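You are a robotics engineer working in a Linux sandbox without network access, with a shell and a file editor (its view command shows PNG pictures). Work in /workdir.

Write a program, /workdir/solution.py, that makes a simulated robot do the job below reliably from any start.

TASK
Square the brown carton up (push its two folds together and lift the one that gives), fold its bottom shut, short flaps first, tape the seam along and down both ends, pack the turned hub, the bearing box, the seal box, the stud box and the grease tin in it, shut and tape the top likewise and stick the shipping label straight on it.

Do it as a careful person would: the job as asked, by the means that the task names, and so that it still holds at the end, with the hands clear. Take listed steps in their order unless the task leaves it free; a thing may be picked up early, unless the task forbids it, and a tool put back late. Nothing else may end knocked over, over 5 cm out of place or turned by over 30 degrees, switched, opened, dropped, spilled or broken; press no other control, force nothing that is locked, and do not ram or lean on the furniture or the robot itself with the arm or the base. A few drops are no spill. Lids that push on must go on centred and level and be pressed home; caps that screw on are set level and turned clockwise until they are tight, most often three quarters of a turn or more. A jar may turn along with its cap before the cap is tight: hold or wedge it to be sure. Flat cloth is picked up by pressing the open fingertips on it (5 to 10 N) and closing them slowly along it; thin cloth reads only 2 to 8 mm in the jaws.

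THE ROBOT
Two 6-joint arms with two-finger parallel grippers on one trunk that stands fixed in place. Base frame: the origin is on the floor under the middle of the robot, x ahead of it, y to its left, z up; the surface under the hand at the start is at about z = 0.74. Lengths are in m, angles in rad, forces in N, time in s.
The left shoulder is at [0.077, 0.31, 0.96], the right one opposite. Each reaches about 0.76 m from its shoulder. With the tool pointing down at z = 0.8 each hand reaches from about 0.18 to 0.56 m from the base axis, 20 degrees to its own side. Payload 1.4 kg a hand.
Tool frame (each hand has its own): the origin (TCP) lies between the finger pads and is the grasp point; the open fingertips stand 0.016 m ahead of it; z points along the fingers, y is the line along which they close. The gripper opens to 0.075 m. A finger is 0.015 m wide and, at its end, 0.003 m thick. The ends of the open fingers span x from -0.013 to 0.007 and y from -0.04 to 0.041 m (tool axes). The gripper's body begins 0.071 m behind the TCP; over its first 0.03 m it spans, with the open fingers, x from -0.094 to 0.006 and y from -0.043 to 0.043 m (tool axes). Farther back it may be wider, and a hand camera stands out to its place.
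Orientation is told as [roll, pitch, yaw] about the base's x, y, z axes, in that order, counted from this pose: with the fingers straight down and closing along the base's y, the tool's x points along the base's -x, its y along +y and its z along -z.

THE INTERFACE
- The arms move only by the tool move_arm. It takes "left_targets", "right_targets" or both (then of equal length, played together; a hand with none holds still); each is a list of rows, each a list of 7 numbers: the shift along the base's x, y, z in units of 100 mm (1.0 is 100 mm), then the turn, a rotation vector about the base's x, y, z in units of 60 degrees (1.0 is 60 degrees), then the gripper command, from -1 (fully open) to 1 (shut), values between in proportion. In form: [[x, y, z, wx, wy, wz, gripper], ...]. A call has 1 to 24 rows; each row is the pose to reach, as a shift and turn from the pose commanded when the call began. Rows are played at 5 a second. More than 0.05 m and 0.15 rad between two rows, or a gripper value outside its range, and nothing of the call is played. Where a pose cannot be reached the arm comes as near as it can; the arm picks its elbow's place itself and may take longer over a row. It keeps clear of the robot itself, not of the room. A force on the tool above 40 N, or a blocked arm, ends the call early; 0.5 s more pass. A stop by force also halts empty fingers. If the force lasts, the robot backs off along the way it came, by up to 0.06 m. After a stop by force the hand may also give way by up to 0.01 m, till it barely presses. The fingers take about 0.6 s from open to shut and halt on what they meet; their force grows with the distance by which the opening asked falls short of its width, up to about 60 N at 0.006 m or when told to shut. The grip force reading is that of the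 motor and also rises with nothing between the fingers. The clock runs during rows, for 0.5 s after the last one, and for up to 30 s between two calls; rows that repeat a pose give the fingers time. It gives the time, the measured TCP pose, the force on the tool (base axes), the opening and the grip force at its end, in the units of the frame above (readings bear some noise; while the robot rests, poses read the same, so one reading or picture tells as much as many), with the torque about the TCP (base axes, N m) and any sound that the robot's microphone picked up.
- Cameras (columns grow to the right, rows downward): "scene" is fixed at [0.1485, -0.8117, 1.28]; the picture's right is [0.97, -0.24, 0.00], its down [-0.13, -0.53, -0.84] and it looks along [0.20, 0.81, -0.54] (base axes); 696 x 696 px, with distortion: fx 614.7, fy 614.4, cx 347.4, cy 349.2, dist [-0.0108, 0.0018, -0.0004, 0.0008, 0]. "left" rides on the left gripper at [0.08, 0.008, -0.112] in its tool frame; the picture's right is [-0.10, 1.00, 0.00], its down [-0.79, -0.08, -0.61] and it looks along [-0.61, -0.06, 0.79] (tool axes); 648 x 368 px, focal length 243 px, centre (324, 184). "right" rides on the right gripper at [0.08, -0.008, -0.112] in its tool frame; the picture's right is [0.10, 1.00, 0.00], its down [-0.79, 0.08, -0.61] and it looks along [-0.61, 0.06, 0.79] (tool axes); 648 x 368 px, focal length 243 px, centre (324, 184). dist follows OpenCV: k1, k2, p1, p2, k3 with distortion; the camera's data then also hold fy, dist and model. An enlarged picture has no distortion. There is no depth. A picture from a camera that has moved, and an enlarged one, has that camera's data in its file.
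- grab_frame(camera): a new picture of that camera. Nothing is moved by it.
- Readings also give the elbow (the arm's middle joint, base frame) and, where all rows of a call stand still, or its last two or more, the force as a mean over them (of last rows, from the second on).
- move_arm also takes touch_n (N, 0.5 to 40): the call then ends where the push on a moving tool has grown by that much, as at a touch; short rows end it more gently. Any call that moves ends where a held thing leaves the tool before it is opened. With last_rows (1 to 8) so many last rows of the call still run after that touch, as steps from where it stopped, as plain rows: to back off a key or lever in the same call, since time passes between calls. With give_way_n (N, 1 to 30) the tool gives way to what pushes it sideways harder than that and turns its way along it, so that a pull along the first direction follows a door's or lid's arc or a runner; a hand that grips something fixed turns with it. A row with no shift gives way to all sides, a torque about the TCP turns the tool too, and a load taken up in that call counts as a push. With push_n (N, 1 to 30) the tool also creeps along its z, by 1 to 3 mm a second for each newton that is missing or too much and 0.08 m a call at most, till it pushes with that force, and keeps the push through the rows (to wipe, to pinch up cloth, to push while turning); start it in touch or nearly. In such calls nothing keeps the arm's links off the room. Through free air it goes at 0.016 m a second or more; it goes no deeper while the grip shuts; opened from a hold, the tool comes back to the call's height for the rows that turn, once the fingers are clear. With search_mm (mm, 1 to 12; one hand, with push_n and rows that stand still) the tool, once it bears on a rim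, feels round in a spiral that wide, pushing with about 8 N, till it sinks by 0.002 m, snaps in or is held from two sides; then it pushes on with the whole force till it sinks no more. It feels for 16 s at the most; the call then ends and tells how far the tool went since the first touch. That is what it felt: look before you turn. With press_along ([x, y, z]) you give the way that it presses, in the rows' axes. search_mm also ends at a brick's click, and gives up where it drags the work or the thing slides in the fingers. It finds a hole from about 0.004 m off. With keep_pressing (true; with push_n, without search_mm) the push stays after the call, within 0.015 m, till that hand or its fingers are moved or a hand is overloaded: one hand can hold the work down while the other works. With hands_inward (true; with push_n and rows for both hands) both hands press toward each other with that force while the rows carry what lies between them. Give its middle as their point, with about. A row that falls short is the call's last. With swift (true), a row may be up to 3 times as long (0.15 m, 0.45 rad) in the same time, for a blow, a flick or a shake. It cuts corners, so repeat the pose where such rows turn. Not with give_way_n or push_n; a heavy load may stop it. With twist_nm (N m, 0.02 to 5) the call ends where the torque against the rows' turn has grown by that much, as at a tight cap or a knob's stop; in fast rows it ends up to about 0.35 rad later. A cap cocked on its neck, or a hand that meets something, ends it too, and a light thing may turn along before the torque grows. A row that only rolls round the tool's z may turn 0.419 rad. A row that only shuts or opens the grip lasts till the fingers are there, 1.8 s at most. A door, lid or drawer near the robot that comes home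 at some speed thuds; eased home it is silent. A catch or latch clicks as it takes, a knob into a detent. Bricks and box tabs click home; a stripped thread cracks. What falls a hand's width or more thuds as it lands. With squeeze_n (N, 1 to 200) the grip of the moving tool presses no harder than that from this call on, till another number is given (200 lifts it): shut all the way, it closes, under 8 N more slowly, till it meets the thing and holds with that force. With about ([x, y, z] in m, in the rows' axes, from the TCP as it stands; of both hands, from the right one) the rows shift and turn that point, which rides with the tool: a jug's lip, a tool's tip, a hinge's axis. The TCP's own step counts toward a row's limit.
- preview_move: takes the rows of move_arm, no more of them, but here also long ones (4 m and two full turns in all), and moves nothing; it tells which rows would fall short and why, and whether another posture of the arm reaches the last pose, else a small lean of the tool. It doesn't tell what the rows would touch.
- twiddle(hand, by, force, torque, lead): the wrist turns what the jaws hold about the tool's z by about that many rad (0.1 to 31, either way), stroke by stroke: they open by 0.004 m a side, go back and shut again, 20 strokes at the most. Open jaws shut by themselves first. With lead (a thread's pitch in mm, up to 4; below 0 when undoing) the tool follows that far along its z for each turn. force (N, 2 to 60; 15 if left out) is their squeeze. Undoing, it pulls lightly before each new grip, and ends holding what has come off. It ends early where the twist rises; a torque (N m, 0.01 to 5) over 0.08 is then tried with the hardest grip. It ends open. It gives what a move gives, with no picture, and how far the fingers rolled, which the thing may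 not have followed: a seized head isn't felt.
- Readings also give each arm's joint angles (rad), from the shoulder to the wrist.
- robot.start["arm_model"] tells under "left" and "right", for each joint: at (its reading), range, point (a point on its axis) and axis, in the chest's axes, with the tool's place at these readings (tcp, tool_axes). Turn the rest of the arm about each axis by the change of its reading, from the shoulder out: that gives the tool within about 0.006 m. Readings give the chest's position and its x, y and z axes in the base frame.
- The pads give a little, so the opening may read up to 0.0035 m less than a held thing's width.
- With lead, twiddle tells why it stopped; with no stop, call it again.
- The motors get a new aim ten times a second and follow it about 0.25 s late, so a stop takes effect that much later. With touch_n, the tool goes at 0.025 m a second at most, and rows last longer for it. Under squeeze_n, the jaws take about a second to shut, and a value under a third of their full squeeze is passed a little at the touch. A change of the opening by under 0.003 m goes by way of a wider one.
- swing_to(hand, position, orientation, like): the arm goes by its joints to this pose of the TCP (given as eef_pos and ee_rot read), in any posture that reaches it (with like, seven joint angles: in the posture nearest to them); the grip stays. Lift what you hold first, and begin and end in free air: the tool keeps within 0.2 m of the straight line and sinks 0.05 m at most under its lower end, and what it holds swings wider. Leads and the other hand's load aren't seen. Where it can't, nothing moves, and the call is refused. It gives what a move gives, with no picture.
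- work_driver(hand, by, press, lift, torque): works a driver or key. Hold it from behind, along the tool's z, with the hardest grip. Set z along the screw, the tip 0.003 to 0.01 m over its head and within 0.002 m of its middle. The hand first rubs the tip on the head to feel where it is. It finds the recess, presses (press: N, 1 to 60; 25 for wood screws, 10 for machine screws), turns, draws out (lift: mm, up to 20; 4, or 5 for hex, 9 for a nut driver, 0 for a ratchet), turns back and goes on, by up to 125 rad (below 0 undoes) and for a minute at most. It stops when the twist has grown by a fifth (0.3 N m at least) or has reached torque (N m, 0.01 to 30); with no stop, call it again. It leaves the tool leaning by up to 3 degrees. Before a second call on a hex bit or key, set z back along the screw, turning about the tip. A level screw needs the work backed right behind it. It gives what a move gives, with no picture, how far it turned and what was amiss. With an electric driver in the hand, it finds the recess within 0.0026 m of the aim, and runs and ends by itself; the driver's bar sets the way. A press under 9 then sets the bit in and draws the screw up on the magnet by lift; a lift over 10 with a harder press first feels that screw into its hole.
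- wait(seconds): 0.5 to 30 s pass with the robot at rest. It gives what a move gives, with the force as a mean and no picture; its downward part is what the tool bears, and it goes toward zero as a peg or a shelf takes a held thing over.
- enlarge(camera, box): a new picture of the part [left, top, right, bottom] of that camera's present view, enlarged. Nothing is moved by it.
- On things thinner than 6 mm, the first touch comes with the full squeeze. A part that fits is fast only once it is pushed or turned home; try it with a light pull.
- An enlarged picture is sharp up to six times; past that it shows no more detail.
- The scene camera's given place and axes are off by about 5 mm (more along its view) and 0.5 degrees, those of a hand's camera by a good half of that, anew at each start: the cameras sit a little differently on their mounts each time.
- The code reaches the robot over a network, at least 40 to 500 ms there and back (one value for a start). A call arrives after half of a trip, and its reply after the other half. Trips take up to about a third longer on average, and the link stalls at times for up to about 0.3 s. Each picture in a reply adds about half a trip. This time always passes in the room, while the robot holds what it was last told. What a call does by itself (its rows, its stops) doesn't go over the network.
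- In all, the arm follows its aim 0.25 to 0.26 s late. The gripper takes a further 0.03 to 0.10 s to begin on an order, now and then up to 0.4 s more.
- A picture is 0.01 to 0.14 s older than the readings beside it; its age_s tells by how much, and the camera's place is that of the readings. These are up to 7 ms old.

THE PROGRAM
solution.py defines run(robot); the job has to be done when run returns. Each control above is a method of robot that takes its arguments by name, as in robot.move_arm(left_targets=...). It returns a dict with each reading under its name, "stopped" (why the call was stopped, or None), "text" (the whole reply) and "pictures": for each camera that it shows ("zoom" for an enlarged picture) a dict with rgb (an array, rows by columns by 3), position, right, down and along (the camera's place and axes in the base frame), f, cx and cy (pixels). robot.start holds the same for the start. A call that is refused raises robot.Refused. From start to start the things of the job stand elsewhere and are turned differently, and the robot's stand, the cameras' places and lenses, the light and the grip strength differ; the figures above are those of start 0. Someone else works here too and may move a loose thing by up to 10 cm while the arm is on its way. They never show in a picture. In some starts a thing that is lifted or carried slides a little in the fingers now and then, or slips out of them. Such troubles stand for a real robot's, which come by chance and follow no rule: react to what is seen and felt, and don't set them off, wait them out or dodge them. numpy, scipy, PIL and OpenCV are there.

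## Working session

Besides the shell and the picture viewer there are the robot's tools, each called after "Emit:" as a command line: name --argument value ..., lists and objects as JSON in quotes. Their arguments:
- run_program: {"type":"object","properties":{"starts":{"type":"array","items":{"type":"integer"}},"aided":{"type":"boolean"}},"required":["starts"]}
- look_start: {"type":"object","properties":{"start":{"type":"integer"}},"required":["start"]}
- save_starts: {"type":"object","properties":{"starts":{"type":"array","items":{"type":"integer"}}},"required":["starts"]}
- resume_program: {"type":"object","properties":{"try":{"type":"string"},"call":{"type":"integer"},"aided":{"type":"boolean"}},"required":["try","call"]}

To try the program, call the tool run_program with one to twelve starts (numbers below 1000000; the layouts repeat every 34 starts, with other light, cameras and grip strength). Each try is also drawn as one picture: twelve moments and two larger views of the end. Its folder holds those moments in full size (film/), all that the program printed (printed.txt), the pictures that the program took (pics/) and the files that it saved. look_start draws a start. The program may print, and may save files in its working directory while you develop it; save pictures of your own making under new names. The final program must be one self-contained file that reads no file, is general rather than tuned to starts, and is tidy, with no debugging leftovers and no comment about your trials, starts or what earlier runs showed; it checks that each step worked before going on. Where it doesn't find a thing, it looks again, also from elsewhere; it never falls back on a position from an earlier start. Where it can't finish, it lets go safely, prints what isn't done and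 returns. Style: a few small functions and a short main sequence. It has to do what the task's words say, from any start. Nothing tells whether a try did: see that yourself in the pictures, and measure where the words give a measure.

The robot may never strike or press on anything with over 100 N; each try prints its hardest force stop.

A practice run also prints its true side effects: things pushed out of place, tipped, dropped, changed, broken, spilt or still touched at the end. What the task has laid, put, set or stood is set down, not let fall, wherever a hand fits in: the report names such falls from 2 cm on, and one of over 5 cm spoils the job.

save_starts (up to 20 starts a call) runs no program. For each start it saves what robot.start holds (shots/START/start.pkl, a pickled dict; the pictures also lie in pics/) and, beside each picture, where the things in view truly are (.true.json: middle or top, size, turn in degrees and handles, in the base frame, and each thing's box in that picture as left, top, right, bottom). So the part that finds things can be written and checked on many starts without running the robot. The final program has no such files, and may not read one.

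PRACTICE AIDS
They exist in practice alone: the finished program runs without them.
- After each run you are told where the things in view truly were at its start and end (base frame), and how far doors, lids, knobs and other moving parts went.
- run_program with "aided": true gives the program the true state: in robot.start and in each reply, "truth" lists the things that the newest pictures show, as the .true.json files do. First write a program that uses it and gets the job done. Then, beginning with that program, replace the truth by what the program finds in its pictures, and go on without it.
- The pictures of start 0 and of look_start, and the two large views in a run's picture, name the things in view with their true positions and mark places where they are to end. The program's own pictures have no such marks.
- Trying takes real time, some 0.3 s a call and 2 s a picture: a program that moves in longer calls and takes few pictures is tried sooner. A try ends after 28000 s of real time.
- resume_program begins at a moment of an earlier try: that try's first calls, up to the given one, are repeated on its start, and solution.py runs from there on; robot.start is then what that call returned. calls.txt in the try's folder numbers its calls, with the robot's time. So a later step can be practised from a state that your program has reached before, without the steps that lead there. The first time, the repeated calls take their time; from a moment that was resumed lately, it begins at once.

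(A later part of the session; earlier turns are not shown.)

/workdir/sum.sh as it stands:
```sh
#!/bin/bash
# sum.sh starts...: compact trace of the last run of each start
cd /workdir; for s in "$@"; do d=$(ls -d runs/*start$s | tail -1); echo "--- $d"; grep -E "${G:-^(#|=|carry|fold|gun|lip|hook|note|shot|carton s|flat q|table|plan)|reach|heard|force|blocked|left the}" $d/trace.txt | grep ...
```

```bash
cd /workdir; ls -d runs/074*; cat f.sh; cat s.sh; cat fin.sh; wc -l dev/*.py
```

```text
runs/074_start308
runs/074_start309
runs/074_start310
runs/074_start312
runs/074_start315
runs/074_start325
runs/074_start326
runs/074_start327
runs/074_start328
runs/074_start329
runs/074_start330
runs/074_start334
#!/bin/bash
# f.sh run_dir [sed range]
grep -E '^(#|=====|note|move|grip [a-z]+ [a-z]+ 0|plan|table|down|shot [0-9]+(_| max)|fold|carry|gun (in|rest|tow))|reach|blocked|left the|force' runs/$1/trace.txt | grep -v -E '^note [0-9]+ [0-9]+ r' | sed -E 's/ (lbf|rbf|fbf|bbf)=(89|9[0-3])//g' | cut -c1-${W:-150} | sed -n "${2:-p}"
#!/bin/bash
G=${G:-'^(=====|note|plan|gun (in|at))|leant|left the|reach|blocked|force'} V='^note [0-9]+ [0-9]+ r|^note tape \[' W=${W:-170} P=0 T=${T:-16} ./sum.sh "$@"
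#!/bin/bash
# final build
cd /workdir/dev; cat core.py eyes.py rig.py shapes.py look.py see.py box.py tape.py goods.py label.py plan.py main.py final_run.py | grep -v '# DEV$' > ../solution.py; python3 -m py_compile ../solution.py; python3 -m pyflakes ../solution.py; wc ../solution.py; date
   420 dev/box.py
   285 dev/core.py
    94 dev/dbg.py
     5 dev/dev_run.py
     8 dev/e.py
    15 dev/e1.py
    13 dev/e2.py
    55 dev/e3.py
    19 dev/e_cal.py
    14 dev/e_jam.py
    37 dev/e_long.py
    22 dev/e_prev.py
    24 dev/e_short.py
     6 dev/e_sq.py
    17 dev/e_survey.py
     8 dev/exp1.py
   243 dev/eyes.py
    11 dev/final_run.py
   292 dev/goods.py
    19 dev/ik.py
    96 dev/label.py
   162 dev/look.py
    46 dev/main.py
    91 dev/plan.py
   221 dev/rig.py
   152 dev/see.py
   103 dev/shapes.py
    74 dev/st.py
   257 dev/tape.py
    50 dev/truth.py
    18 dev/util.py
  2877 total
```

```bash
cd /workdir; ./f.sh runs/074_start327 | head -120
```

```text
grep: runs/runs/074_start327/trace.txt: No such file or directory
```

```bash
cd /workdir; ./f.sh 074_start327 | head -120; ls runs/074_start327 runs/074_start327/pics | head -60
```

```text
## 026 0.424,-0.271,-76 w2 [0 0 0 0] err -4,0,-0 
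# red tape 0.465,-0.586,17 err 0,3,1
# shipping 0.453,0.015,-88 err -18,7,-0
table [ 0.218 -0.91 ] [0.638 0.4  ]
# stud box 0.495,0.235,42 err -1,8,-1
# seal box 0.355,0.102,14 err -1,7,0
# bearing  0.266,-0.046,-18 err -3,6,0
# grease t 0.357,0.181,-7 err -1,9,0
# turned h 0.374,-0.004,-8 err 0,7,-0
===== room t=49.30 cpu 14 05:53:04
gun rest [ 0.318 -0.72   0.74 ] 20.0 0.12
gun tow -0.07 0.1 [ 0.318 -0.72   0.74 ] 20.0
## 057 0.425,-0.271,-76 w2 [1 0 1 0] err -4,1,-0 
# red tape 0.466,-0.586,17 err 1,3,1
## 097 0.425,-0.271,-76 w2 [1 1 1 0] err -4,1,-0 
# red tape 0.324,-0.719,21 err 1,-1,1
plan 0.43,-0.29,-120 e0.07 | 0.37,-0.23,-75 e-0.04 | 0.44,-0.18,-35 e0.05 |
move left bearing box 0 0.1
# bearing  0.267,-0.047,72 err -2,5,0
grip bearing box 0.0514
down [ 0.854 -0.122 -2.657]
# bearing  0.398,0.262,-0 err -1,9,-0
move left turned hub 0 0.1
# turned h 0.374,-0.005,-7 err 0,6,0
grip turned hub 0.0376
down [ 0.901  1.097 -2.527]
# turned h 0.300,0.265,-10 err 0,11,0
===== square t=237.70 cpu 66 05:56:32
## 149 0.425,-0.271,-76 w2 [ 0  0  2 -1] err -3,1,-0 
## 160 0.393,-0.358,-120 w3 [1 0 1 0] err -1,-3,0 
## 165 0.393,-0.358,-120 w3 [ 2  0  1 -1] err 0,-3,0 
## 179 0.400,-0.363,-121 w2 [ 1 -1  1 -2]  
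## 189 0.400,-0.365,-121 w13 [ 2 -2  0 -2] err 2,-2,1 lw=11
## 194 0.400,-0.364,-121 w12 [ 2 -1  0 -2] err 1,-2,1 lw=11
L t319 at 322,-252,753 e 14,-9,6 d -2,-3,0 F 1,0,0 w0.3 c108/21 stopped in row 24 (left hand): the arm was blocked (hand on something outside); the co
note square the carton up stopped in row 24 (left hand): the arm was blocked (hand on something outside); the commanded pose is now the measured one
## 208 0.399,-0.360,-122 w7 [ 3 -1  1 -2] err 0,-2,-0 lw=6
## 213 0.399,-0.360,-122 w8 [ 3 -2  0 -2] err 0,-2,0 lw=6
L t344 at 325,-248,753 e 17,-11,6 d -3,-3,0 F 0,0,0 w0.3 c115/22 stopped in row 24 (left hand): the arm was blocked (hand on something outside); the c
note square the carton up stopped in row 24 (left hand): the arm was blocked (hand on something outside); the commanded pose is now the measured one
## 225 0.399,-0.361,-123 w8 [ 4 -1  1 -2] err 1,-2,0 lw=7
## 231 0.400,-0.360,-123 w8 [ 4 -2  1 -2] err 0,-2,0 lw=7
L t369 at 324,-245,753 e 14,-9,7 d -2,-3,0 F 0,0,0 w0.3 c114/21 stopped in row 24 (left hand): the arm was blocked; the commanded pose is now the meas
note square the carton up stopped in row 24 (left hand): the arm was blocked; the commanded pose is now the measured one
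## 243 0.399,-0.356,-122 w8 [ 4 -1  1 -2] err 0,-2,0 lw=7
## 248 0.399,-0.355,-122 w9 [ 4 -2  0 -2] err 0,-2,0 lw=7
L t394 at 322,-242,752 e 14,-9,6 d -3,-3,0 F -1,0,0 w0.3 c113/21 stopped in row 24 (left hand): the arm was blocked (hand on something outside); the c
note square the carton up stopped in row 24 (left hand): the arm was blocked (hand on something outside); the commanded pose is now the measured one
## 260 0.398,-0.354,-121 w9 [ 4 -1  1 -2] err 0,-2,-0 lw=7
## 265 0.398,-0.353,-121 w9 [ 5 -2  0 -2] err -1,-2,-0 lw=7
L t421 at 320,-240,754 e 14,-8,7 d -2,-3,0 F 0,-1,-1 w0.3 c112/21 stopped in row 24 (left hand): the arm was blocked; the commanded pose is now the me
note square the carton up stopped in row 24 (left hand): the arm was blocked; the commanded pose is now the measured one
## 280 0.397,-0.348,-121 w8 [ 5 -1  0 -2] err 0,-2,0 lw=7
## 285 0.397,-0.347,-121 w8 [ 5 -2  0 -2] err 0,-2,0 lw=7
L t447 at 317,-233,752 e 14,-7,6 d -2,-3,0 F 1,0,0 w0.3 c111/21 stopped in row 24 (left hand): the arm was blocked; the commanded pose is now the meas
note square the carton up stopped in row 24 (left hand): the arm was blocked; the commanded pose is now the measured one
## 298 0.394,-0.344,-121 w9 [ 6 -2  0 -2] err 0,-1,-0 lw=8
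## 303 0.395,-0.342,-121 w10 [ 5 -3  0 -2] err -1,-2,-0 lw=8
L t472 at 333,-240,754 e 14,-9,8 d -2,-3,1 F 0,0,-1 w0.3 c112/21 stopped in row 22 (left hand): the arm was blocked; the commanded pose is now the mea
note square the carton up stopped in row 22 (left hand): the arm was blocked; the commanded pose is now the measured one
## 316 0.401,-0.351,-123 w11 [ 4 -3 -1 -3] err 0,-2,0 lw=9
note FAIL square Stuck('could not square the carton up') [('until', 1303)]
runs/074_start327:
calls.txt
film
film.png
pics
printed.txt
solution.py
start.pkl
trace.txt
views.pkl

runs/074_start327/pics:
000_left.json
000_left.png
000_right.json
000_right.png
000_scene.json
000_scene.png
004_left.json
004_left.png
005_right.json
005_right.png
009_left.json
009_left.png
010_right.json
010_right.png
014_left.json
014_left.png
015_right.json
015_right.png
019_left.json
019_left.png
020_right.json
020_right.png
024_left.json
024_left.png
025_right.json
025_right.png
026_scene.json
026_scene.png
030_zoom.json
030_zoom.png
031_right.json
031_right.png
035_left.json
035_left.png
036_right.json
036_right.png
040_left.json
040_left.png
041_right.json
041_right.png
045_left.json
045_left.png
046_right.json
046_right.png
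050_left.json
050_left.png
051_right.json
051_right.png
```

```bash
cd /workdir; cat dev/box.py
```

```text
def parked(arm):
    return Aim(arm.shoulder + (0.3, 0.2 * arm.shoulder[1], 0.06), facing(0, 20), OPEN)


def park(rig, *arms):
    rig.travel({arm: parked(arm) for arm in arms})


def arrive(rig, goals):
    before = rig.carton.spot
    rig.arrive(goals, 'carton', lambda: see_carton(rig).spot.off(before) > 0.025)
    return rig.carton


def withdraw(rig):
    """Draw the hands back and up from whatever they touch; a hand that has lost its load counts as empty."""
    for arm in rig.arms:
        if not len(arm.held) or arm.load[0] and arm.width < 0.008:
            arm.work_with(FINGERTIP)
            rig.grasp = rig.grasp if arm is rig.left else None
        back = arm.at + 0.01 * Z - 0.04 * arm.R[:, 2] * (not len(arm.held))
        arm.trim = np.zeros(6)
        with suppress(Upset):
            if not len(arm.held) and arm.aim.grip == SHUT and arm.width > 0.004:
                rig.go(arm, arm.at, grip=jaws(arm.width + 0.02), hold=2)
            rig.follow({arm: [Aim(arm.at), Aim(back), Aim(back + 0.06 * Z)][:3 if arm.at[2] < TABLE + 0.27 else 1]}, speed=0.08)


def until(rig, task, done, step, tries=5):
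    """Repeat a step till it has done its work."""
    for left in range(tries, -1, -1):
        try:
            if done():
                return
            if left:
                step()
        except Upset as trouble:
            log('note', task, trouble)  # DEV
            withdraw(rig)
            see_carton(rig, rig.carton, *rig.carton.variants())
    raise Stuck(f'could not {task}')


def drag_aim(flat, goal, share, style, z=0.013, press=0.0, pull=0.0):
    """The aim for a fingertip on the flat carton, that share of its way to a goal."""
    uv, faced = style
    way = goal(*uv) - flat(*uv)
    return Aim(flat.toward(goal, share)(*uv, z), faced, SHUT, pull * way / max(np.linalg.norm(way), 0.02) - press * Z)


def drag_holds(rig, flat, goal):
    """For each arm, where on the flat carton and how a fingertip can drag it; and how easy that is."""
    near, holds, least = rig.others(('table', 'carton', *GOODS)), {}, np.inf
    for arm, places in zip(rig.arms, (((-0.06, 0), (-0.085, -0.04), (-0.085, -0.09)), ((0.17, 0), (0.13, 0)))):
        styles = [(uv, facing(heading(flat.toward(goal, 0.5)(*uv) - arm.shoulder), lean)) for lean in (32, 42, 50, 22, 10) for uv in places]
        aims = lambda style: [drag_aim(flat, goal, share, style, *pose) for share in (1, 0) for pose in ((0.013, 6, 2.5), (0.06,))]
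        holds[arm], ease = rig.easiest(arm, styles, aims, near, 0.2)
        least = min(least, ease)
    return holds, least


def drag_flat(rig, goal):
    """Slide the flat carton under two fingertips."""
    L, R = rig.arms
    flat = rig.carton.base
    holds = drag_holds(rig, flat, goal)[0]
    aims = lambda share, *pose: {arm: drag_aim(flat, goal, share, style, *pose) for arm, style in holds.items()}
    both = lambda steps, **how: rig.follow({arm: [aims(*step)[arm] for step in steps] for arm in holds}, **how)
    flat = arrive(rig, aims(0, 0.06)).base
    both([(0, 0.03)])
    rig.settle(L, R)
    both([(0, 0.013), (0, 0.013, 6)], speed=0.06, hold=1)
    both([(share, 0.013, 6, 2.5) for share in np.linspace(0, 1, 6)], speed=0.07, hold=1)
    for _ in range(2):
        for arm in holds:
            rig.steer(arm, X, Y)
        both([(1, 0.013, 6, 2.5)], hold=1)
    both([(1, 0.013, 6), (1, 0.016), (1, 0.07)], speed=0.1)
    see_carton(rig, flat_carton(goal), flat_carton(flat))


def opening_hands(rig, flat, gaping):
    """How the left hand is to pin the lip and draw it back, how the right one is to lift the fold, and how easy that is."""
    L, R = rig.arms
    near = rig.others(('table', 'carton'))
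    space = {0: room(rig, [flat.block((0.36, 0.27, 0.08), 0.076, 0.013)]) + 0.02}
    if gaping:
        space = {back: room(rig, [flat.block((0.45, 0.245, 0.15), 0.032, 0.013 - back)]) - 0.02 for back in (0, 0.02, 0.04)}
    pins = [(facing(flat.heading + 90 - off, lean, -90), back) for back in space for off in (15, 25, 35, 45, 55)
            for lean in ((38, 34, 30, 42) if gaping else (28, 24, 33))]
    hooks = [facing(flat.heading + 175, lean, -90) for lean in (38, 33, 28, 23)]

    def eases(pin):
        faced, back = pin
        yield min(space[back], 30 * (flat(0.018, -0.102 - back)[0] - rig.low[0]) - 0.2)
        yield rig.ease(L, Aim(flat(0.018, -0.132, 0.02), faced, SHUT), near)
        yield from (rig.ease(L, Aim(flat(0.018, -0.105 - by), faced, SHUT, -14 * Z), near) for by in {0, back})
    pin, left = best_of(pins, eases, 0.08)
    hook, right = rig.easiest(R, hooks, lambda faced: [Aim(flat(u, -0.03, z), faced, jaws(0.04)) for u, z in ((0.3, 0), (0, 0.09))], near, 0.15)
    return *pin, hook, min(left, right)


def swing_open(rig):
    """Pin the lower flap with the left hand; the right pushes the right fold in and lifts it.

    Of a flat carton only a narrow lip can be pinned, so it is opened a little. Once it gapes, it is drawn
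    clear of the things behind it and opened fully."""
    L, R = rig.arms
    flat, wall = rig.carton.base, rig.carton.wall
    gaping = wall > 5
    arc = lambda angle, r: hinge + r * (sincos(angle)[0] * Z + sincos(angle)[1] * flat.a)
    pin, drawn, hook, ease = opening_hands(rig, flat, gaping)
    log('hook', np.degrees(np.arccos(-hook[2, 2])).round(), 'pin', np.degrees(np.arccos(-pin[2, 2])).round(), heading(pin[:, 2]).round(), drawn, round(ease, 2))  # DEV
    R.work_with(FINGERTIP - 0.02 * Y)
    hinge = flat(0.105, -0.03)
    flat = arrive(rig, {L: Aim(flat(0.018, -0.132, 0.06), pin, SHUT), R: Aim(arc(max(wall - 25, 0), 0.175) + 0.07 * Z, hook, jaws(0.04))}).base
    lip, hinge, n = flat(0.018, -0.132), flat(0.105, -0.03), flat.n
    fold = arc(max(wall - 25, 0), 0.175)
    rig.follow({L: [Aim(lip + 0.02 * Z)], R: [Aim(fold + 0.02 * Z)]}, speed=0.1)
    rig.settle(L, R)
    if gaping:
        lip[2], hinge[2] = rig.floors
        rig.follow({L: [Aim(lip + 0.012 * Z), Aim(lip + 0.028 * n + 0.01 * Z)], R: [Aim(arc(max(wall - 25, 2), 0.175))] * 2}, speed=0.05)
        rig.settle(L, within=0.002)
        lip = lip - drawn * n
        hold = lip + 0.03 * n + 0.002 * Z
        drawing = [Aim(hold + drawn * n, push=-7 * Z), Aim(hold, push=-7 * Z - 1.5 * n)]
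        rig.follow({L: drawing * (drawn > 0) + [Aim(hold, push=-14 * Z)]}, speed=0.03, spin=0.15, hold=1)
    else:
        rig.follow({L: [Aim(lip, push=-2 * Z)], R: [Aim(fold, push=-2 * Z)]}, speed=0.03, hold=1)
        lip[2], hinge[2] = rig.floors = L.at[2], R.at[2]
        rig.follow({L: [Aim(lip + 0.02 * Z), Aim(lip + 0.005 * Z)], R: [Aim(arc(0, 0.175) + 0.025 * Z)] * 2}, speed=0.04)
        rig.settle(L, within=0.001)
        hold = lip + 0.028 * n + 0.002 * Z
        rig.follow({L: [Aim(lip + 0.016 * n + 0.005 * Z), Aim(lip + 0.028 * n, push=n - 3 * Z), Aim(hold, push=n - 13 * Z)]},
                   speed=0.03, spin=0.15, hold=1)
    log('lip height', 1000 * (L.at[2] - lip[2]), rig.floors)  # DEV
    flat = see_carton(rig, rig.carton._replace(spot=rig.carton.spot.moved(0, (L.at - flat(0, -0.114)) @ n))).base
    hinge = flat(0.105, -0.03, hinge[2] - TABLE)
    inward = unit((L.at - arc(0, 0.15)) * (1, 1, 0))
    if gaping:
        steps = [(max(wall - 25, 2), 0.165, 0)] + [(angle, 0.139, 2) for angle in np.arange(max(wall - 10, 4), 66, 5)]
        steps += [(angle, 0.135, 3) for angle in range(70, 141, 10)]
        rig.follow({L: [Aim(hold, push=-14 * Z - 0.7 * push * inward) for _, _, push in steps],
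                    R: [Aim(arc(angle, r), push=push * inward) for angle, r, push in steps]}, speed=0.06, hold=1)
        shot(rig, 'max', flat(0, 0, .05))  # DEV
        rig.robot.wait(seconds=5)
        back = [arc(angle, 0.135) for angle in range(130, 69, -10)] + [arc(60, 0.15), arc(60, 0.17), arc(60, 0.2)]
    else:
        rig.follow({R: [Aim(arc(0, 0.17) + 0.02 * Z), Aim(arc(0, 0.17), push=-Z),
                        Aim(arc(0, 0.143), push=3 * inward - Z)]}, speed=0.04, hold=1)
        hinge = R.at - 0.148 * flat.a
        rig.follow({R: [Aim(arc(angle, 0.145), push=2.5 * inward) for angle in range(5, 36, 5)]}, speed=0.03, hold=5)
        shot(rig, 'gape', flat(0, 0, .05))  # DEV
        back = [arc(15, 0.148), arc(8, 0.165), arc(15, 0.18)]
    rig.follow({R: [Aim(at) for at in back], L: [Aim(hold, push=-13 * Z)] * len(back)}, speed=0.08)
    rig.follow({L: [Aim(L.at + 0.006 * Z - 0.003 * n), Aim(lip + 0.02 * Z), Aim(lip + 0.06 * Z)]}, speed=0.08)
    R.work_with(FINGERTIP)
    see_carton(rig, *map(rig.carton.opened, (75, 45, 15) if gaping else (12, 2)))


def square(rig):
    def step():
        if rig.carton.wall <= 5 and rig.carton.base.off(rig.opening) > slack[-1]:
            slack.append(slack[-1] + 0.008)
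            drag_flat(rig, rig.opening)
        else:
            swing_open(rig)
    slack = [0.02]
    until(rig, 'square the carton up', lambda: rig.carton.wall > 62, step, 9)


class Carry:
    """A way to clamp the carton's end walls, lift it, roll it about its length and set it down as the goal shows.

    The left hand's two fingertips turn the carton; the right hand's tip is the pivot. One that stays lying is only slid.
    An open tube is clamped askew, so that the pressure squares it."""

    def __init__(self, rig, carton, goal, lifted=True):
        self.carton, self.goal, self.roll = carton, goal, 90 * (carton.standing != goal.standing)
        self.lift = 0.025 if self.roll else 0.012 * goal.standing * lifted
        overhang = FLAP * sincos(np.clip(-min(carton.flaps[SHORTS]), 0, 90))[0]
        self.away = 0.035 + overhang * (overhang > 0.015)
        self.bow, self.ease = best_of((0, 0.02, 0.04, 0.06), lambda bow: (room(rig, [self.hull(share, bow)]) for share in (0.5, 0.35, 0.65)), 0.15)
        marks = [(0, self.away), (1, self.away)] + [(share, 0) for share in np.linspace(0, 1, 7)]
        middle = (carton.spot.heading + goal.spot.heading) / 2
        spins = sorted(range(-105, 121, 15), key=lambda spin: abs(spin - self.roll))
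        pivots = lambda way, side: [(way + side * off, lean, spin) for off in (0, 15, 30, 45, 60) for lean in (60, 50, 70) for spin in (0, -45, 45, -90, 90)]
        styles = ([(0, lean, spin) for spin in spins for lean in (65, 75, 55, 88)] if self.lift else pivots(middle, 1), pivots(middle + 180, -1))
        near = [rig.others(['carton']) + [Block(spot(0, 0, z), spot.R, vec(0.098, 0.14, 0.14))]
                + carton._replace(spot=spot).boards()[4::6] * int(overhang > 0.015)
                for spot, _, z in (self.place(share, self.bow) for share, _ in marks)]
        self.styles = {}
        for arm, choices in zip(rig.arms, styles):
            eases = lambda style: (rig.ease(arm, self.aim(arm, style, *mark), blocks) for mark, blocks in zip(marks, near))
            self.styles[arm], ease = best_of(choices, eases, 0.15)
            self.ease = min(self.ease, ease)

    def place(self, share, bow):
        """Spot, roll and height of the carton on a way that bows toward the robot, round what stands behind it."""
        done = np.clip(1.5 * share - 0.25, 0, 1)
        sine, cosine = sincos(self.roll * done)
        height = self.carton.middle * cosine + self.goal.middle * sine + self.lift * min(1, 6 * share, 6 - 6 * share)
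        spot = self.carton.spot.toward(self.goal.spot, done)
        return Spot(spot.at - bow * np.sin(np.pi * done) * X, spot.heading), self.roll * done, height

    def hull(self, share, bow):
        spot, turned, z = self.place(share, bow)
        hull, R = self.carton._replace(spot=spot).hull(), turn(spot.a, -turned)
        return Block(spot(0, 0, z) + R @ (hull.at - spot(0, 0, self.carton.middle)), R @ hull.R, hull.half)

    def aim(self, arm, style, share, away=0.0, press=0.0):
        spot, turned, z = self.place(share, self.bow)
        end = -1 if arm.name == 'left' else 1
        slant, across = sincos(self.carton.wall)[1], turn(spot.a, -turned - 90 * self.carton.standing) @ Z
        askew = (0.008 + 0.03 * slant) * (max(self.carton.flaps) < 45)
        reach = LONG / 2 * spot.a + askew * (across + slant * (share == 0) * spot.a)
        aim = Aim(spot(end * away, 0, z) + end * reach, facing(*style), SHUT, -end * press * unit(reach))
        if end < 0 < self.lift:
            return aim._replace(R=turn(spot.a, style[2] - turned) @ facing(spot.heading, style[1]), grip=jaws(0.06))
        return aim


def carry(rig, goal):
    way, force = Carry(rig, rig.carton, goal), 4.5 if rig.goods else 7
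    if way.ease < 0.03:
        way = max(way, Carry(rig, rig.carton, goal, False), key=lambda each: each.ease)
    log('carry', list(way.styles.values()), '%.2f' % way.ease, 'bow', way.bow)  # DEV
    both = lambda steps, **how: rig.follow({arm: [way.aim(arm, style, *s) for s in steps] for arm, style in way.styles.items()}, **how)
    way.carton = arrive(rig, {arm: way.aim(arm, style, 0, way.away) for arm, style in way.styles.items()})
    both([(0, 0.02)])
    rig.settle(*rig.arms)
    both([(0, 0.002), (0, 0, force)], speed=0.04, hold=1)
    try:
        both([(share, 0, force) for share in np.linspace(0, 1, 19)[1:]], speed=0.1, spin=0.5, hold=1)
        shot(rig, 'down', goal.spot(0, 0, .1))  # DEV
        both([(1, 0.002), (1, way.away)], speed=0.05)
    except Upset as trouble:
        log('note carry', trouble)  # DEV
        withdraw(rig)
    see_carton(rig, goal, way.carton)


def bring(rig, station):
    """Have the standing carton at a station, its walls square; they may spring back a little."""
    def step():
        carry(rig, rig.carton._replace(spot=station, wall=90))
        slack.append(12)
    slack = [7]
    until(rig, 'move the carton', lambda: rig.carton.spot.off(station) < 0.03 and abs(rig.carton.wall - 90) < slack[-1], step, 4)


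def roll_over(rig, station):
    """Give the carton a quarter turn about its length, so that the side toward the robot comes up."""
    def step():
        goal = rig.carton.rolled(station)
        there, ease = rig.carton._replace(spot=station), Carry(rig, rig.carton, goal).ease
        cramped = rig.carton.spot.off(station) > 0.03 and ease < 0.05 and Carry(rig, rig.carton, there).ease > ease
        carry(rig, there if cramped else goal)
    was = rig.carton.standing
    until(rig, 'turn the carton over', lambda: rig.carton.standing != was, step, 4)


def flap_tip(hinge, out, angle, lever):
    """A point on a flap that is folded inward by an angle."""
    sine, cosine = sincos(angle)
    return hinge + lever * (cosine * Z - sine * out)


def flap_aim(carton, arm, style, angle, effort=0.85, lever=0.06):
    """The aim for a fingertip on a short flap at an angle; it pushes inward, or outward if the effort is negative."""
    out, (sine, cosine) = carton.spot.a * (-1 if arm.name == 'left' else 1), sincos(angle)
    hinge = carton.spot(0, 0.008, carton.rim) + 0.107 * out
    way, lean = heading(-out) + style[0], np.interp(angle, (0, 135), (style[1], 30)) if effort >= 0 else style[1] - 18
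    force = effort * (angle * effort >= 0) * min(2.5 + 0.058 * abs(angle), 7)
    return Aim(flap_tip(hinge, out, angle, lever), facing(way, lean, style[2]), SHUT, -force * (cosine * out + sine * Z))


def flap_styles(rig, carton, poses):
    """For each arm, how it can take these poses at its flap and how easily; both lean alike where they can."""
    near = rig.others(['carton']) + [carton.spot.block((LONG - 0.01, WIDE - 0.01, carton.rim - 0.05))]
    styles, leans = {}, [55, 45, 35]
    for arm, offs in ((rig.right, (0, -10, -20, -30, -40)), (rig.left, (0, 10, 20))):
        styles[arm] = rig.easiest(arm, [(off, lean, roll) for off in offs for lean in leans for roll in (0, -20, 20)],
                                  lambda style: [flap_aim(carton, arm, style, *pose) for pose in poses], near, 0.06)
        leans.sort(key=lambda lean: abs(lean - styles[arm][0][1]))
    return styles


def work_flaps(rig, start, ready, bend, dwell, leave, outcomes):
    """Bend both short flaps at once, so that the pushes cancel, and keep them bent for a while."""
    styles = flap_styles(rig, rig.carton, [ready] + bend[::2])
    log('fold', list(styles.values()))  # DEV
    aims = lambda pose: {arm: flap_aim(rig.carton, arm, style, *pose) for arm, (style, _) in styles.items()}
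    both = lambda poses, **how: rig.follow({arm: [aims(pose)[arm] for pose in poses] for arm in rig.arms}, **how)
    arrive(rig, aims(start))
    both([ready], speed=0.12)
    rig.settle(*rig.arms)
    both(bend, speed=0.06, spin=0.3, hold=1)
    rig.robot.wait(seconds=dwell)
    shot(rig, 'max', rig.carton.spot(0, 0, .1))  # DEV
    both(leave, speed=0.1)
    see_carton(rig, *(rig.carton.bent(SHORTS, angle) for angle in outcomes))


def spread(rig):
    """Bend the short flaps outward, to make way for the hand."""
    bring(rig, rig.folding)
    first, idle = max(*rig.carton.flaps[SHORTS], 0), -1e-3
    bend = [(angle, -0.68, np.interp(angle, (-30, 0), (0.052, 0.06))) for angle in np.linspace(first, -80, 6)]
    leave = [(-50, idle), (-20, idle), (10, idle), (10, idle, 0.11)]
    work_flaps(rig, (first + 20, idle, 0.11), (first + 30, idle), bend, 2, leave, (-42, -10))


def flare(rig):
    """Pinch the near long flap of the packed carton and bend it outward."""
    def aim(style, angle, lever=0.048, width=0.0):
        faced = turn(carton.spot.a, -angle) @ facing(carton.spot.heading + style[1], style[2])
        return Aim(flap_tip(carton.spot(0, -0.0765, carton.rim), -carton.spot.n, angle, lever), faced, jaws(width))
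    carton, near = rig.carton, rig.others(['carton'])
    first, styles = carton.flaps[0], [(arm, way, lean) for lean in (15, 30, 45, 0) for arm, way in zip(rig.arms, (0, 180))]
    style, ease = best_of(styles, lambda style: (rig.ease(style[0], aim(style, angle), near) for angle in (first, -20, -41)), 0.1)
    log('fold flare', style[0].name, style[1:], ease)  # DEV
    arm = style[0]
    carton = arrive(rig, {each: aim(style, first, 0.11, 0.04) if each is arm else parked(each) for each in rig.arms})
    rig.follow({arm: [aim(style, first, width=0.04)]}, speed=0.1)
    rig.settle(arm)
    rig.go(arm, grip=SHUT, hold=3)
    rig.follow({arm: [aim(style, angle) for angle in np.linspace(first, -41, 5)]}, speed=0.06, spin=0.4, hold=10)
    shot(rig, 'max', rig.carton.spot(0, 0, .1))  # DEV
    rig.follow({arm: [aim(style, angle) for angle in (-30, -20, -10)]}, speed=0.06, spin=0.4)
    rig.follow({arm: [aim(style, -10, width=0.04)]}, hold=2)
    rig.follow({arm: [aim(style, -10, 0.11, 0.04)]}, speed=0.1)
    see_carton(rig, carton.bent([0], -10), carton)


def fold_short(rig):
    """The short flaps spring back, so they are folded well past level."""
    bring(rig, rig.folding)
    first = min(rig.carton.flaps[1], rig.carton.flaps[3], 0)
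    work_flaps(rig, (first - 15, 0, 0.11), (first - 25,), [(angle,) for angle in (*np.arange(first, 55, 15), 60, 80, 100, 120, 140)],
               6, [(120, 0), (90, 0), (60, 0), (30, 0), (15, 0, 0.1)], (88, 60, 20, -10))


def long_aim(hinge, out, style, angle, lever=0.06):
    aside = np.interp(angle, (50, 90), (0, 0.025)) * np.cross(Z, out)
    faced = facing(heading(-out) + style[0], np.interp(angle, (0, 70), (style[1], 42)), style[2])
    return Aim(flap_tip(hinge, out, angle, lever) + aside, faced, SHUT)


def long_styles(rig, carton):
    near = rig.others(['carton']) + [carton.spot.block((LONG - 0.01, WIDE - 0.01, carton.middle))]
    aims = lambda side: lambda style: [long_aim(carton.spot(0, 0.08 * side, carton.rim), side * carton.spot.n, style, angle) for angle in (-25, 30, 90)]
    styles = [(off, lean, roll) for off in (45, 55, 65, 35) for lean in (55, 45, 65) for roll in (0, -20, 20)]
    return {arm: rig.easiest(arm, styles, aims(side), near, 0.06) for arm, side in zip(rig.arms, (1, -1))}


def fold_long(rig):
    """Crease the far flap while the right hand backs the carton, then the near one while the left holds it down."""
    L, R = rig.arms
    bring(rig, rig.taping)
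    styles, box = long_styles(rig, rig.carton), rig.carton.spot
    log('fold', list(styles.values()))  # DEV
    n, outs = box.n, {L: box.n, R: -box.n}
    hinges_of = lambda carton: {arm: carton.spot(0, 0, carton.rim + 0.003) + 0.08 * out for arm, out in outs.items()}
    aim = lambda arm, *pose: long_aim(hinges[arm], outs[arm], styles[arm][0], *pose)
    backing = lambda *pose: aim(R, *pose)._replace(R=facing(box.heading + 110, 55))

    def fold(worker, helper, hold, give, angle):
        out, force, lever, start = outs[worker], 4.5, 0.055, hinges[worker] - (helper.at @ n) * n
        for _ in range(8):
            sine, cosine = sincos(min(angle + 14, 90))
            hinge = lambda: start + (helper.at @ n) * n - give * (0.3 + 0.7 * sincos(angle)[1]) * out
            hinges[worker] = hinge()
            rig.follow({worker: [aim(worker, min(angle + 22, 90), lever)._replace(push=-force * (cosine * out + sine * Z))],
                        helper: [hold._replace(push=hold.push + force * cosine * out)]}, speed=0.06, hold=1)
            reach = worker.at - hinge()
            before, angle, radius = angle, max(np.degrees(np.arctan2(-reach @ out, reach[2])), 0), np.hypot(reach @ out, reach[2])
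            log('note %.0f %.0f r%.3f' % (angle, force, radius))  # DEV
            if radius > 0.088:
                raise Upset('the finger has slipped off the flap')
            if angle > 80:
                return
            force = min(force + (2 if angle < before + 10 else 0.8), 13)
            lever = np.clip(lever + 0.6 * (0.058 - radius), 0.035, 0.06)

    hinges, (near, far) = hinges_of(rig.carton), np.clip(rig.carton.flaps[LONGS], (-15, 0), 55)
    hinges = hinges_of(arrive(rig, {L: aim(L, far - 15, 0.11), R: backing(-50, 0.05)}))
    rig.follow({L: [aim(L, far - 25)], R: [backing(-45, 0.035)]}, speed=0.12)
    rig.settle(L, R)
    sine, cosine = sincos(far)
    rig.follow({L: [aim(L, far, 0.055)._replace(push=-2 * (cosine * n + sine * Z))],
                R: [backing(near, 0.025)._replace(push=2 * cosine * n)]}, speed=0.05, hold=1)
    hinges[L] = hinges[L] + ((R.at - R.aim.at) @ n) * n
    fold(L, R, Aim(R.aim.at), 0.014, far)
    hinges[R] = hinges[L] - 0.16 * n
    pin = aim(L, 90)._replace(at=L.at, push=-(13 if rig.carton.flaps[4] > 45 else 10) * Z)
    rig.follow({L: [pin] * 2, R: [backing(-40, 0.045), aim(R, near - 15)]}, speed=0.08)
    fold(R, L, pin, 0.006, near)
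    rig.robot.wait(seconds=4)
    shot(rig, 'folded', box(0, 0, .15), .35)  # DEV
    rig.follow({arm: [aim(arm, *pose) for pose in ((75,), (50,), (20, 0.1))] for arm in rig.arms}, speed=0.1)
    see_carton(rig, *(rig.carton.bent(LONGS, angles) for angles in ((50, 50), (10, 50), (10, 10))))


def fold_shorts(rig):
    """A long flap that leans in bars the way of short ones that stand out, so it is bent outward first."""
    def step():
        if not rig.goods and min(rig.carton.flaps[SHORTS]) < -6 and rig.carton.flaps[0] > 1.5 - 3 * len(tried):
            flare(rig)
        tried.append(True)
        fold_short(rig)
    tried = []
    until(rig, 'fold the short flaps', lambda: min(rig.carton.flaps[SHORTS]) > 79, step)


def fold_longs(rig):
    until(rig, 'fold the long flaps', lambda: min(rig.carton.flaps[LONGS]) > 41, lambda: fold_long(rig), 4)
```

```bash
cd /workdir; awk '/===== square/{f=1} f' runs/074_start327/trace.txt | cut -c1-170 | head -110; ls runs/074_start327/pics | grep png | tail -50 | tr '\n' ' '
```

```text
===== square t=237.70 cpu 66 05:56:32
R t240 at 448,-363,804 e 1,0,4 d 0,-1,0 F 0,1,1 w0.0 c6/3 
L t243 at 299,-135,799 e 0,2,-1 d 0,0,0 F -1,2,1 w0.3 c6/3 
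carton q 0.96
## 149 0.425,-0.271,-76 w2 [ 0  0  2 -1] err -3,1,-0 
L t245 at 300,-138,770 e 0,0,0 d 0,0,0 F 1,-2,-1 w0.3 c8/3 
R t245 at 448,-363,772 e 0,1,2 d 0,0,0 F 0,0,2 w0.0 c7/3 
R t246 at 447,-363,770 e 0,0,0 d 0,0,0 F 0,-1,0 w0.0 c7/3 
L t249 at 300,-136,751 e 0,2,-2 d 0,0,0 F 0,0,5 w0.3 c43/9 
R t249 at 447,-364,757 e 0,0,4 d 0,0,0 F -2,0,10 w0.0 c26/2 
L t252 at 408,-169,752 e 13,2,-1 d 0,-3,2 F 0,1,4 w0.3 c37/8 
R t252 at 357,-441,758 e 12,-4,5 d -1,-2,0 F 3,1,7 w0.0 c47/7 
L t254 at 405,-172,753 e 10,0,0 d 0,-3,2 F 2,0,3 w0.3 c39/8 
R t254 at 351,-441,758 e 6,-4,5 d -1,-2,0 F 3,2,9 w0.0 c48/7 
L t255 at 403,-172,753 e 9,-1,0 d -1,-4,2 F 3,-2,4 w0.3 c42/9 
R t255 at 347,-440,758 e 2,-3,5 d -2,-2,-1 F 3,0,8 w0.0 c49/7 
L t257 at 382,-170,804 e -13,2,-6 d 1,0,1 F 0,1,0 w0.3 c1/3 
R t257 at 332,-431,807 e -13,6,-3 d 0,0,0 F 0,0,-1 w0.0 c12/3 
carton q 0.88
## 160 0.393,-0.358,-120 w3 [1 0 1 0] err -1,-3,0 
hook 23.0 pin 33.0 -45.0 0 0.08
R t261 at 266,-522,812 e 1,0,2 d 0,0,0 F -1,1,0 w40.0 c18/3 
L t266 at 309,-244,802 e 3,0,2 d -1,0,0 F 1,-2,1 w0.3 c9/3 
carton q 0.92
## 165 0.393,-0.358,-120 w3 [ 2  0  1 -1] err 0,-3,0 
L t269 at 307,-244,762 e 1,-1,2 d -1,0,0 F 0,0,1 w0.3 c11/3 
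R t269 at 266,-522,763 e 1,-1,3 d 0,0,0 F 0,0,1 w40.0 c19/3 
L t270 at 307,-244,759 e 1,0,-1 d 0,0,0 F 0,3,0 w0.3 c9/3 
R t270 at 265,-523,760 e -1,-1,0 d 0,0,0 F -2,2,1 w40.0 c17/3 
L t271 at 306,-244,759 e 0,0,-1 d 0,0,0 F -1,6,1 w0.3 c9/3 
L t273 at 306,-240,744 e 0,4,4 d 1,0,0 F -1,1,6 w0.3 c25/5 
R t273 at 266,-524,745 e 1,-2,5 d 0,0,0 F 0,1,5 w40.1 c24/3 
L t275 at 307,-244,752 e 1,0,3 d 0,0,0 F 0,2,1 w0.3 c11/3 
R t275 at 264,-520,765 e -1,2,-5 d 0,0,0 F 2,0,-1 w39.8 c17/3 
L t276 at 306,-244,748 e 0,-1,-2 d 0,0,0 F 1,-1,0 w0.3 c10/3 
L t277 at 305,-243,746 e -1,1,-3 d 0,0,0 F 0,-1,0 w0.3 c8/3 
L t278 at 306,-243,747 e 0,1,-3 d 0,0,0 F 1,-2,-1 w0.3 c8/3 
L t283 at 326,-256,745 e -4,2,-1 d 1,1,0 F -1,2,12 w0.3 c93/16 
lip height 0.5520141138916079 (np.float64(0.7444373654907643), np.float64(0.7452951235434099))
carton q 0.89
## 179 0.400,-0.363,-121 w2 [ 1 -1  1 -2]  
R t288 at 280,-497,746 e -5,-1,1 d 0,1,0 F -2,-5,4 w40.3 c12/0 
R t294 at 293,-476,824 e -3,-4,-5 d -1,1,0 F -2,-5,0 w40.4 c7/0 
R t295 at 293,-476,824 e -2,-4,-5 d -1,1,0 F -1,-3,0 w40.4 c7/0 
shot 183 gape lw=34
R t298 at 266,-517,788 e -1,2,-5 d 0,0,0 F 0,2,-1 w39.9 c18/3 
L t298 at 326,-256,745 e -4,2,-1 d 1,1,0 F 0,-1,11 w0.3 c93/16 
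L t301 at 305,-242,795 e -1,1,-10 d 1,1,0 F 0,1,0 w0.3 c9/2 
carton q 0.83
## 189 0.400,-0.365,-121 w13 [ 2 -2  0 -2] err 2,-2,1 lw=11
hook 23.0 pin 30.0 -66.0 0.04 0.08
R t304 at 267,-525,808 e 0,1,-2 d 0,0,0 F -1,2,0 w39.9 c18/3 
L t306 at 316,-248,795 e 0,2,-5 d 0,0,0 F 0,1,0 w0.3 c8/2 
carton q 0.85
## 194 0.400,-0.364,-121 w12 [ 2 -1  0 -2] err 1,-2,1 lw=11
L t309 at 319,-249,762 e 2,0,2 d 0,0,0 F 0,-1,0 w0.3 c10/3 
R t309 at 268,-526,764 e 1,-1,4 d 0,0,0 F -1,1,2 w39.9 c18/3 
L t310 at 317,-248,759 e 1,0,-1 d 0,0,0 F -1,1,-1 w0.3 c9/3 
R t310 at 268,-526,760 e 1,-1,0 d 0,0,0 F 1,0,1 w39.9 c18/2 
L t311 at 340,-262,752 e -1,1,-2 d 0,0,0 F -2,3,0 w0.3 c8/3 
R t311 at 267,-525,752 e 0,0,0 d 0,0,0 F -1,-1,2 w39.9 c18/3 
L t312 at 341,-261,753 e 0,1,-2 d 0,0,0 F -2,5,0 w0.3 c7/3 
L t313 at 341,-263,754 e 0,0,0 d 0,0,0 F 1,-1,0 w0.3 c7/3 
L t319 at 322,-252,753 e 14,-9,6 d -2,-3,0 F 1,0,0 w0.3 c108/21 stopped in row 24 (left hand): the arm was blocked (hand on something outside); the commanded pose is now 
L t320 at 323,-251,753 e 0,0,0 d 0,0,0 F -1,1,-1 w0.3 c10/2 
R t322 at 267,-525,752 e 0,0,0 d 0,0,0 F 0,0,0 w39.9 c17/3 
note square the carton up stopped in row 24 (left hand): the arm was blocked (hand on something outside); the commanded pose is now the measured one
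L t324 at 313,-230,849 e 0,1,-7 d 0,0,0 F 0,2,-1 w0.3 c7/2 
R t327 at 270,-521,864 e 1,2,-3 d 0,0,0 F 0,0,0 w39.9 c18/3 
carton q 0.93
## 208 0.399,-0.360,-122 w7 [ 3 -1  1 -2] err 0,-2,-0 lw=6
hook 28.0 pin 30.0 -67.0 0.04 0.08
R t331 at 262,-519,812 e -2,0,2 d 0,0,0 F -1,2,0 w39.9 c18/3 
L t332 at 316,-242,802 e -1,1,2 d 0,0,0 F -2,4,1 w0.3 c12/3 
carton q 0.86
## 213 0.399,-0.360,-122 w8 [ 3 -2  0 -2] err 0,-2,0 lw=6
L t335 at 316,-243,765 e -1,-1,5 d 0,0,0 F -2,5,1 w0.3 c14/3 
R t335 at 264,-520,762 e -1,-1,2 d 0,0,0 F -1,1,1 w39.9 c17/3 
L t336 at 318,-242,761 e 1,0,1 d 0,0,0 F 1,-4,0 w0.3 c13/3 
R t336 at 265,-519,760 e 0,0,0 d 0,0,0 F -1,0,0 w39.9 c17/2 
L t338 at 341,-256,753 e 0,1,-2 d 0,0,0 F -1,2,0 w0.3 c11/3 
R t338 at 265,-519,752 e 0,-1,1 d 0,0,0 F 0,0,0 w39.9 c17/2 
L t344 at 325,-248,753 e 17,-11,6 d -3,-3,0 F 0,0,0 w0.3 c115/22 stopped in row 24 (left hand): the arm was blocked (hand on something outside); the commanded pose is now
L t345 at 326,-246,751 e 0,0,0 d 0,0,0 F 0,1,1 w0.3 c8/2 
R t346 at 264,-519,752 e 0,0,0 d 0,0,0 F -1,0,0 w39.9 c18/3 
note square the carton up stopped in row 24 (left hand): the arm was blocked (hand on something outside); the commanded pose is now the measured one
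L t349 at 317,-225,849 e 1,2,-6 d 0,0,0 F 0,0,-1 w0.3 c6/2 
R t351 at 265,-519,864 e 1,1,-3 d 1,0,0 F -1,1,-1 w39.9 c18/4 
carton q 0.93
## 225 0.399,-0.361,-123 w8 [ 4 -1  1 -2] err 1,-2,0 lw=7
hook 28.0 pin 38.0 -68.0 0.04 0.08
R t355 at 264,-520,811 e 1,-2,1 d -1,0,0 F 0,0,1 w39.9 c17/2 
L t357 at 319,-242,803 e 0,0,3 d 0,0,0 F 0,-1,0 w0.3 c13/3 
carton q 0.86
## 231 0.400,-0.360,-123 w8 [ 4 -2  1 -2] err 0,-2,0 lw=7
L t360 at 319,-242,764 e 0,0,4 d 0,0,0 F -2,2,0 w0.3 c14/3 
R t360 at 264,-519,762 e 0,-1,2 d 0,0,0 F 0,0,0 w39.9 c17/3 
L t361 at 318,-242,760 e -1,0,0 d 0,0,0 F -2,3,0 w0.3 c14/3 
R t361 at 263,-517,760 e -1,0,0 d 0,0,0 F 0,1,0 w39.9 c17/3 
L t363 at 342,-256,753 e -1,1,-1 d 0,0,0 F -2,3,0 w0.3 c13/3 
R t363 at 264,-518,752 e 0,-1,1 d 0,0,0 F -1,0,1 w39.9 c17/3 
L t369 at 324,-245,753 e 14,-9,7 d -2,-3,0 F 0,0,0 w0.3 c114/21 stopped in row 24 (left hand): the arm was blocked; the commanded pose is now the measured one
L t370 at 325,-245,753 e 0,0,0 d 0,0,0 F -1,1,0 w0.3 c10/2 
R t371 at 263,-518,752 e 0,0,0 d 0,0,0 F 0,0,0 w39.9 c18/3 
note square the carton up stopped in row 24 (left hand): the arm was blocked; the commanded pose is now the measured one
L t373 at 315,-218,847 e 1,2,-5 d 0,0,0 F 1,-2,-2 w0.3 c7/2 
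R t376 at 264,-518,864 e 1,2,-3 d 1,0,0 F -1,2,0 w39.9 c18/4 
carton q 0.91
## 243 0.399,-0.356,-122 w8 [ 4 -1  1 -2] err 0,-2,0 lw=7
hook 28.0 pin 30.0 -67.0 0.04 0.08
165_right.png 177_zoom.png 178_left.png 179_right.png 183_zoom.png 187_zoom.png 188_left.png 189_right.png 192_zoom.png 193_left.png 194_right.png 206_zoom.png 207_left.png 208_right.png 211_zoom.png 212_left.png 213_right.png 223_zoom.png 224_left.png 225_right.png 229_zoom.png 230_left.png 231_right.png 241_zoom.png 242_left.png 243_right.png 246_zoom.png 247_left.png 248_right.png 258_zoom.png 259_left.png 260_right.png 263_zoom.png 264_left.png 265_right.png 278_zoom.png 279_left.png 280_right.png 283_zoom.png 284_left.png 285_right.png 296_zoom.png 297_left.png 298_right.png 301_zoom.png 302_left.png 303_right.png 314_zoom.png 315_left.png 316_right.png 
```

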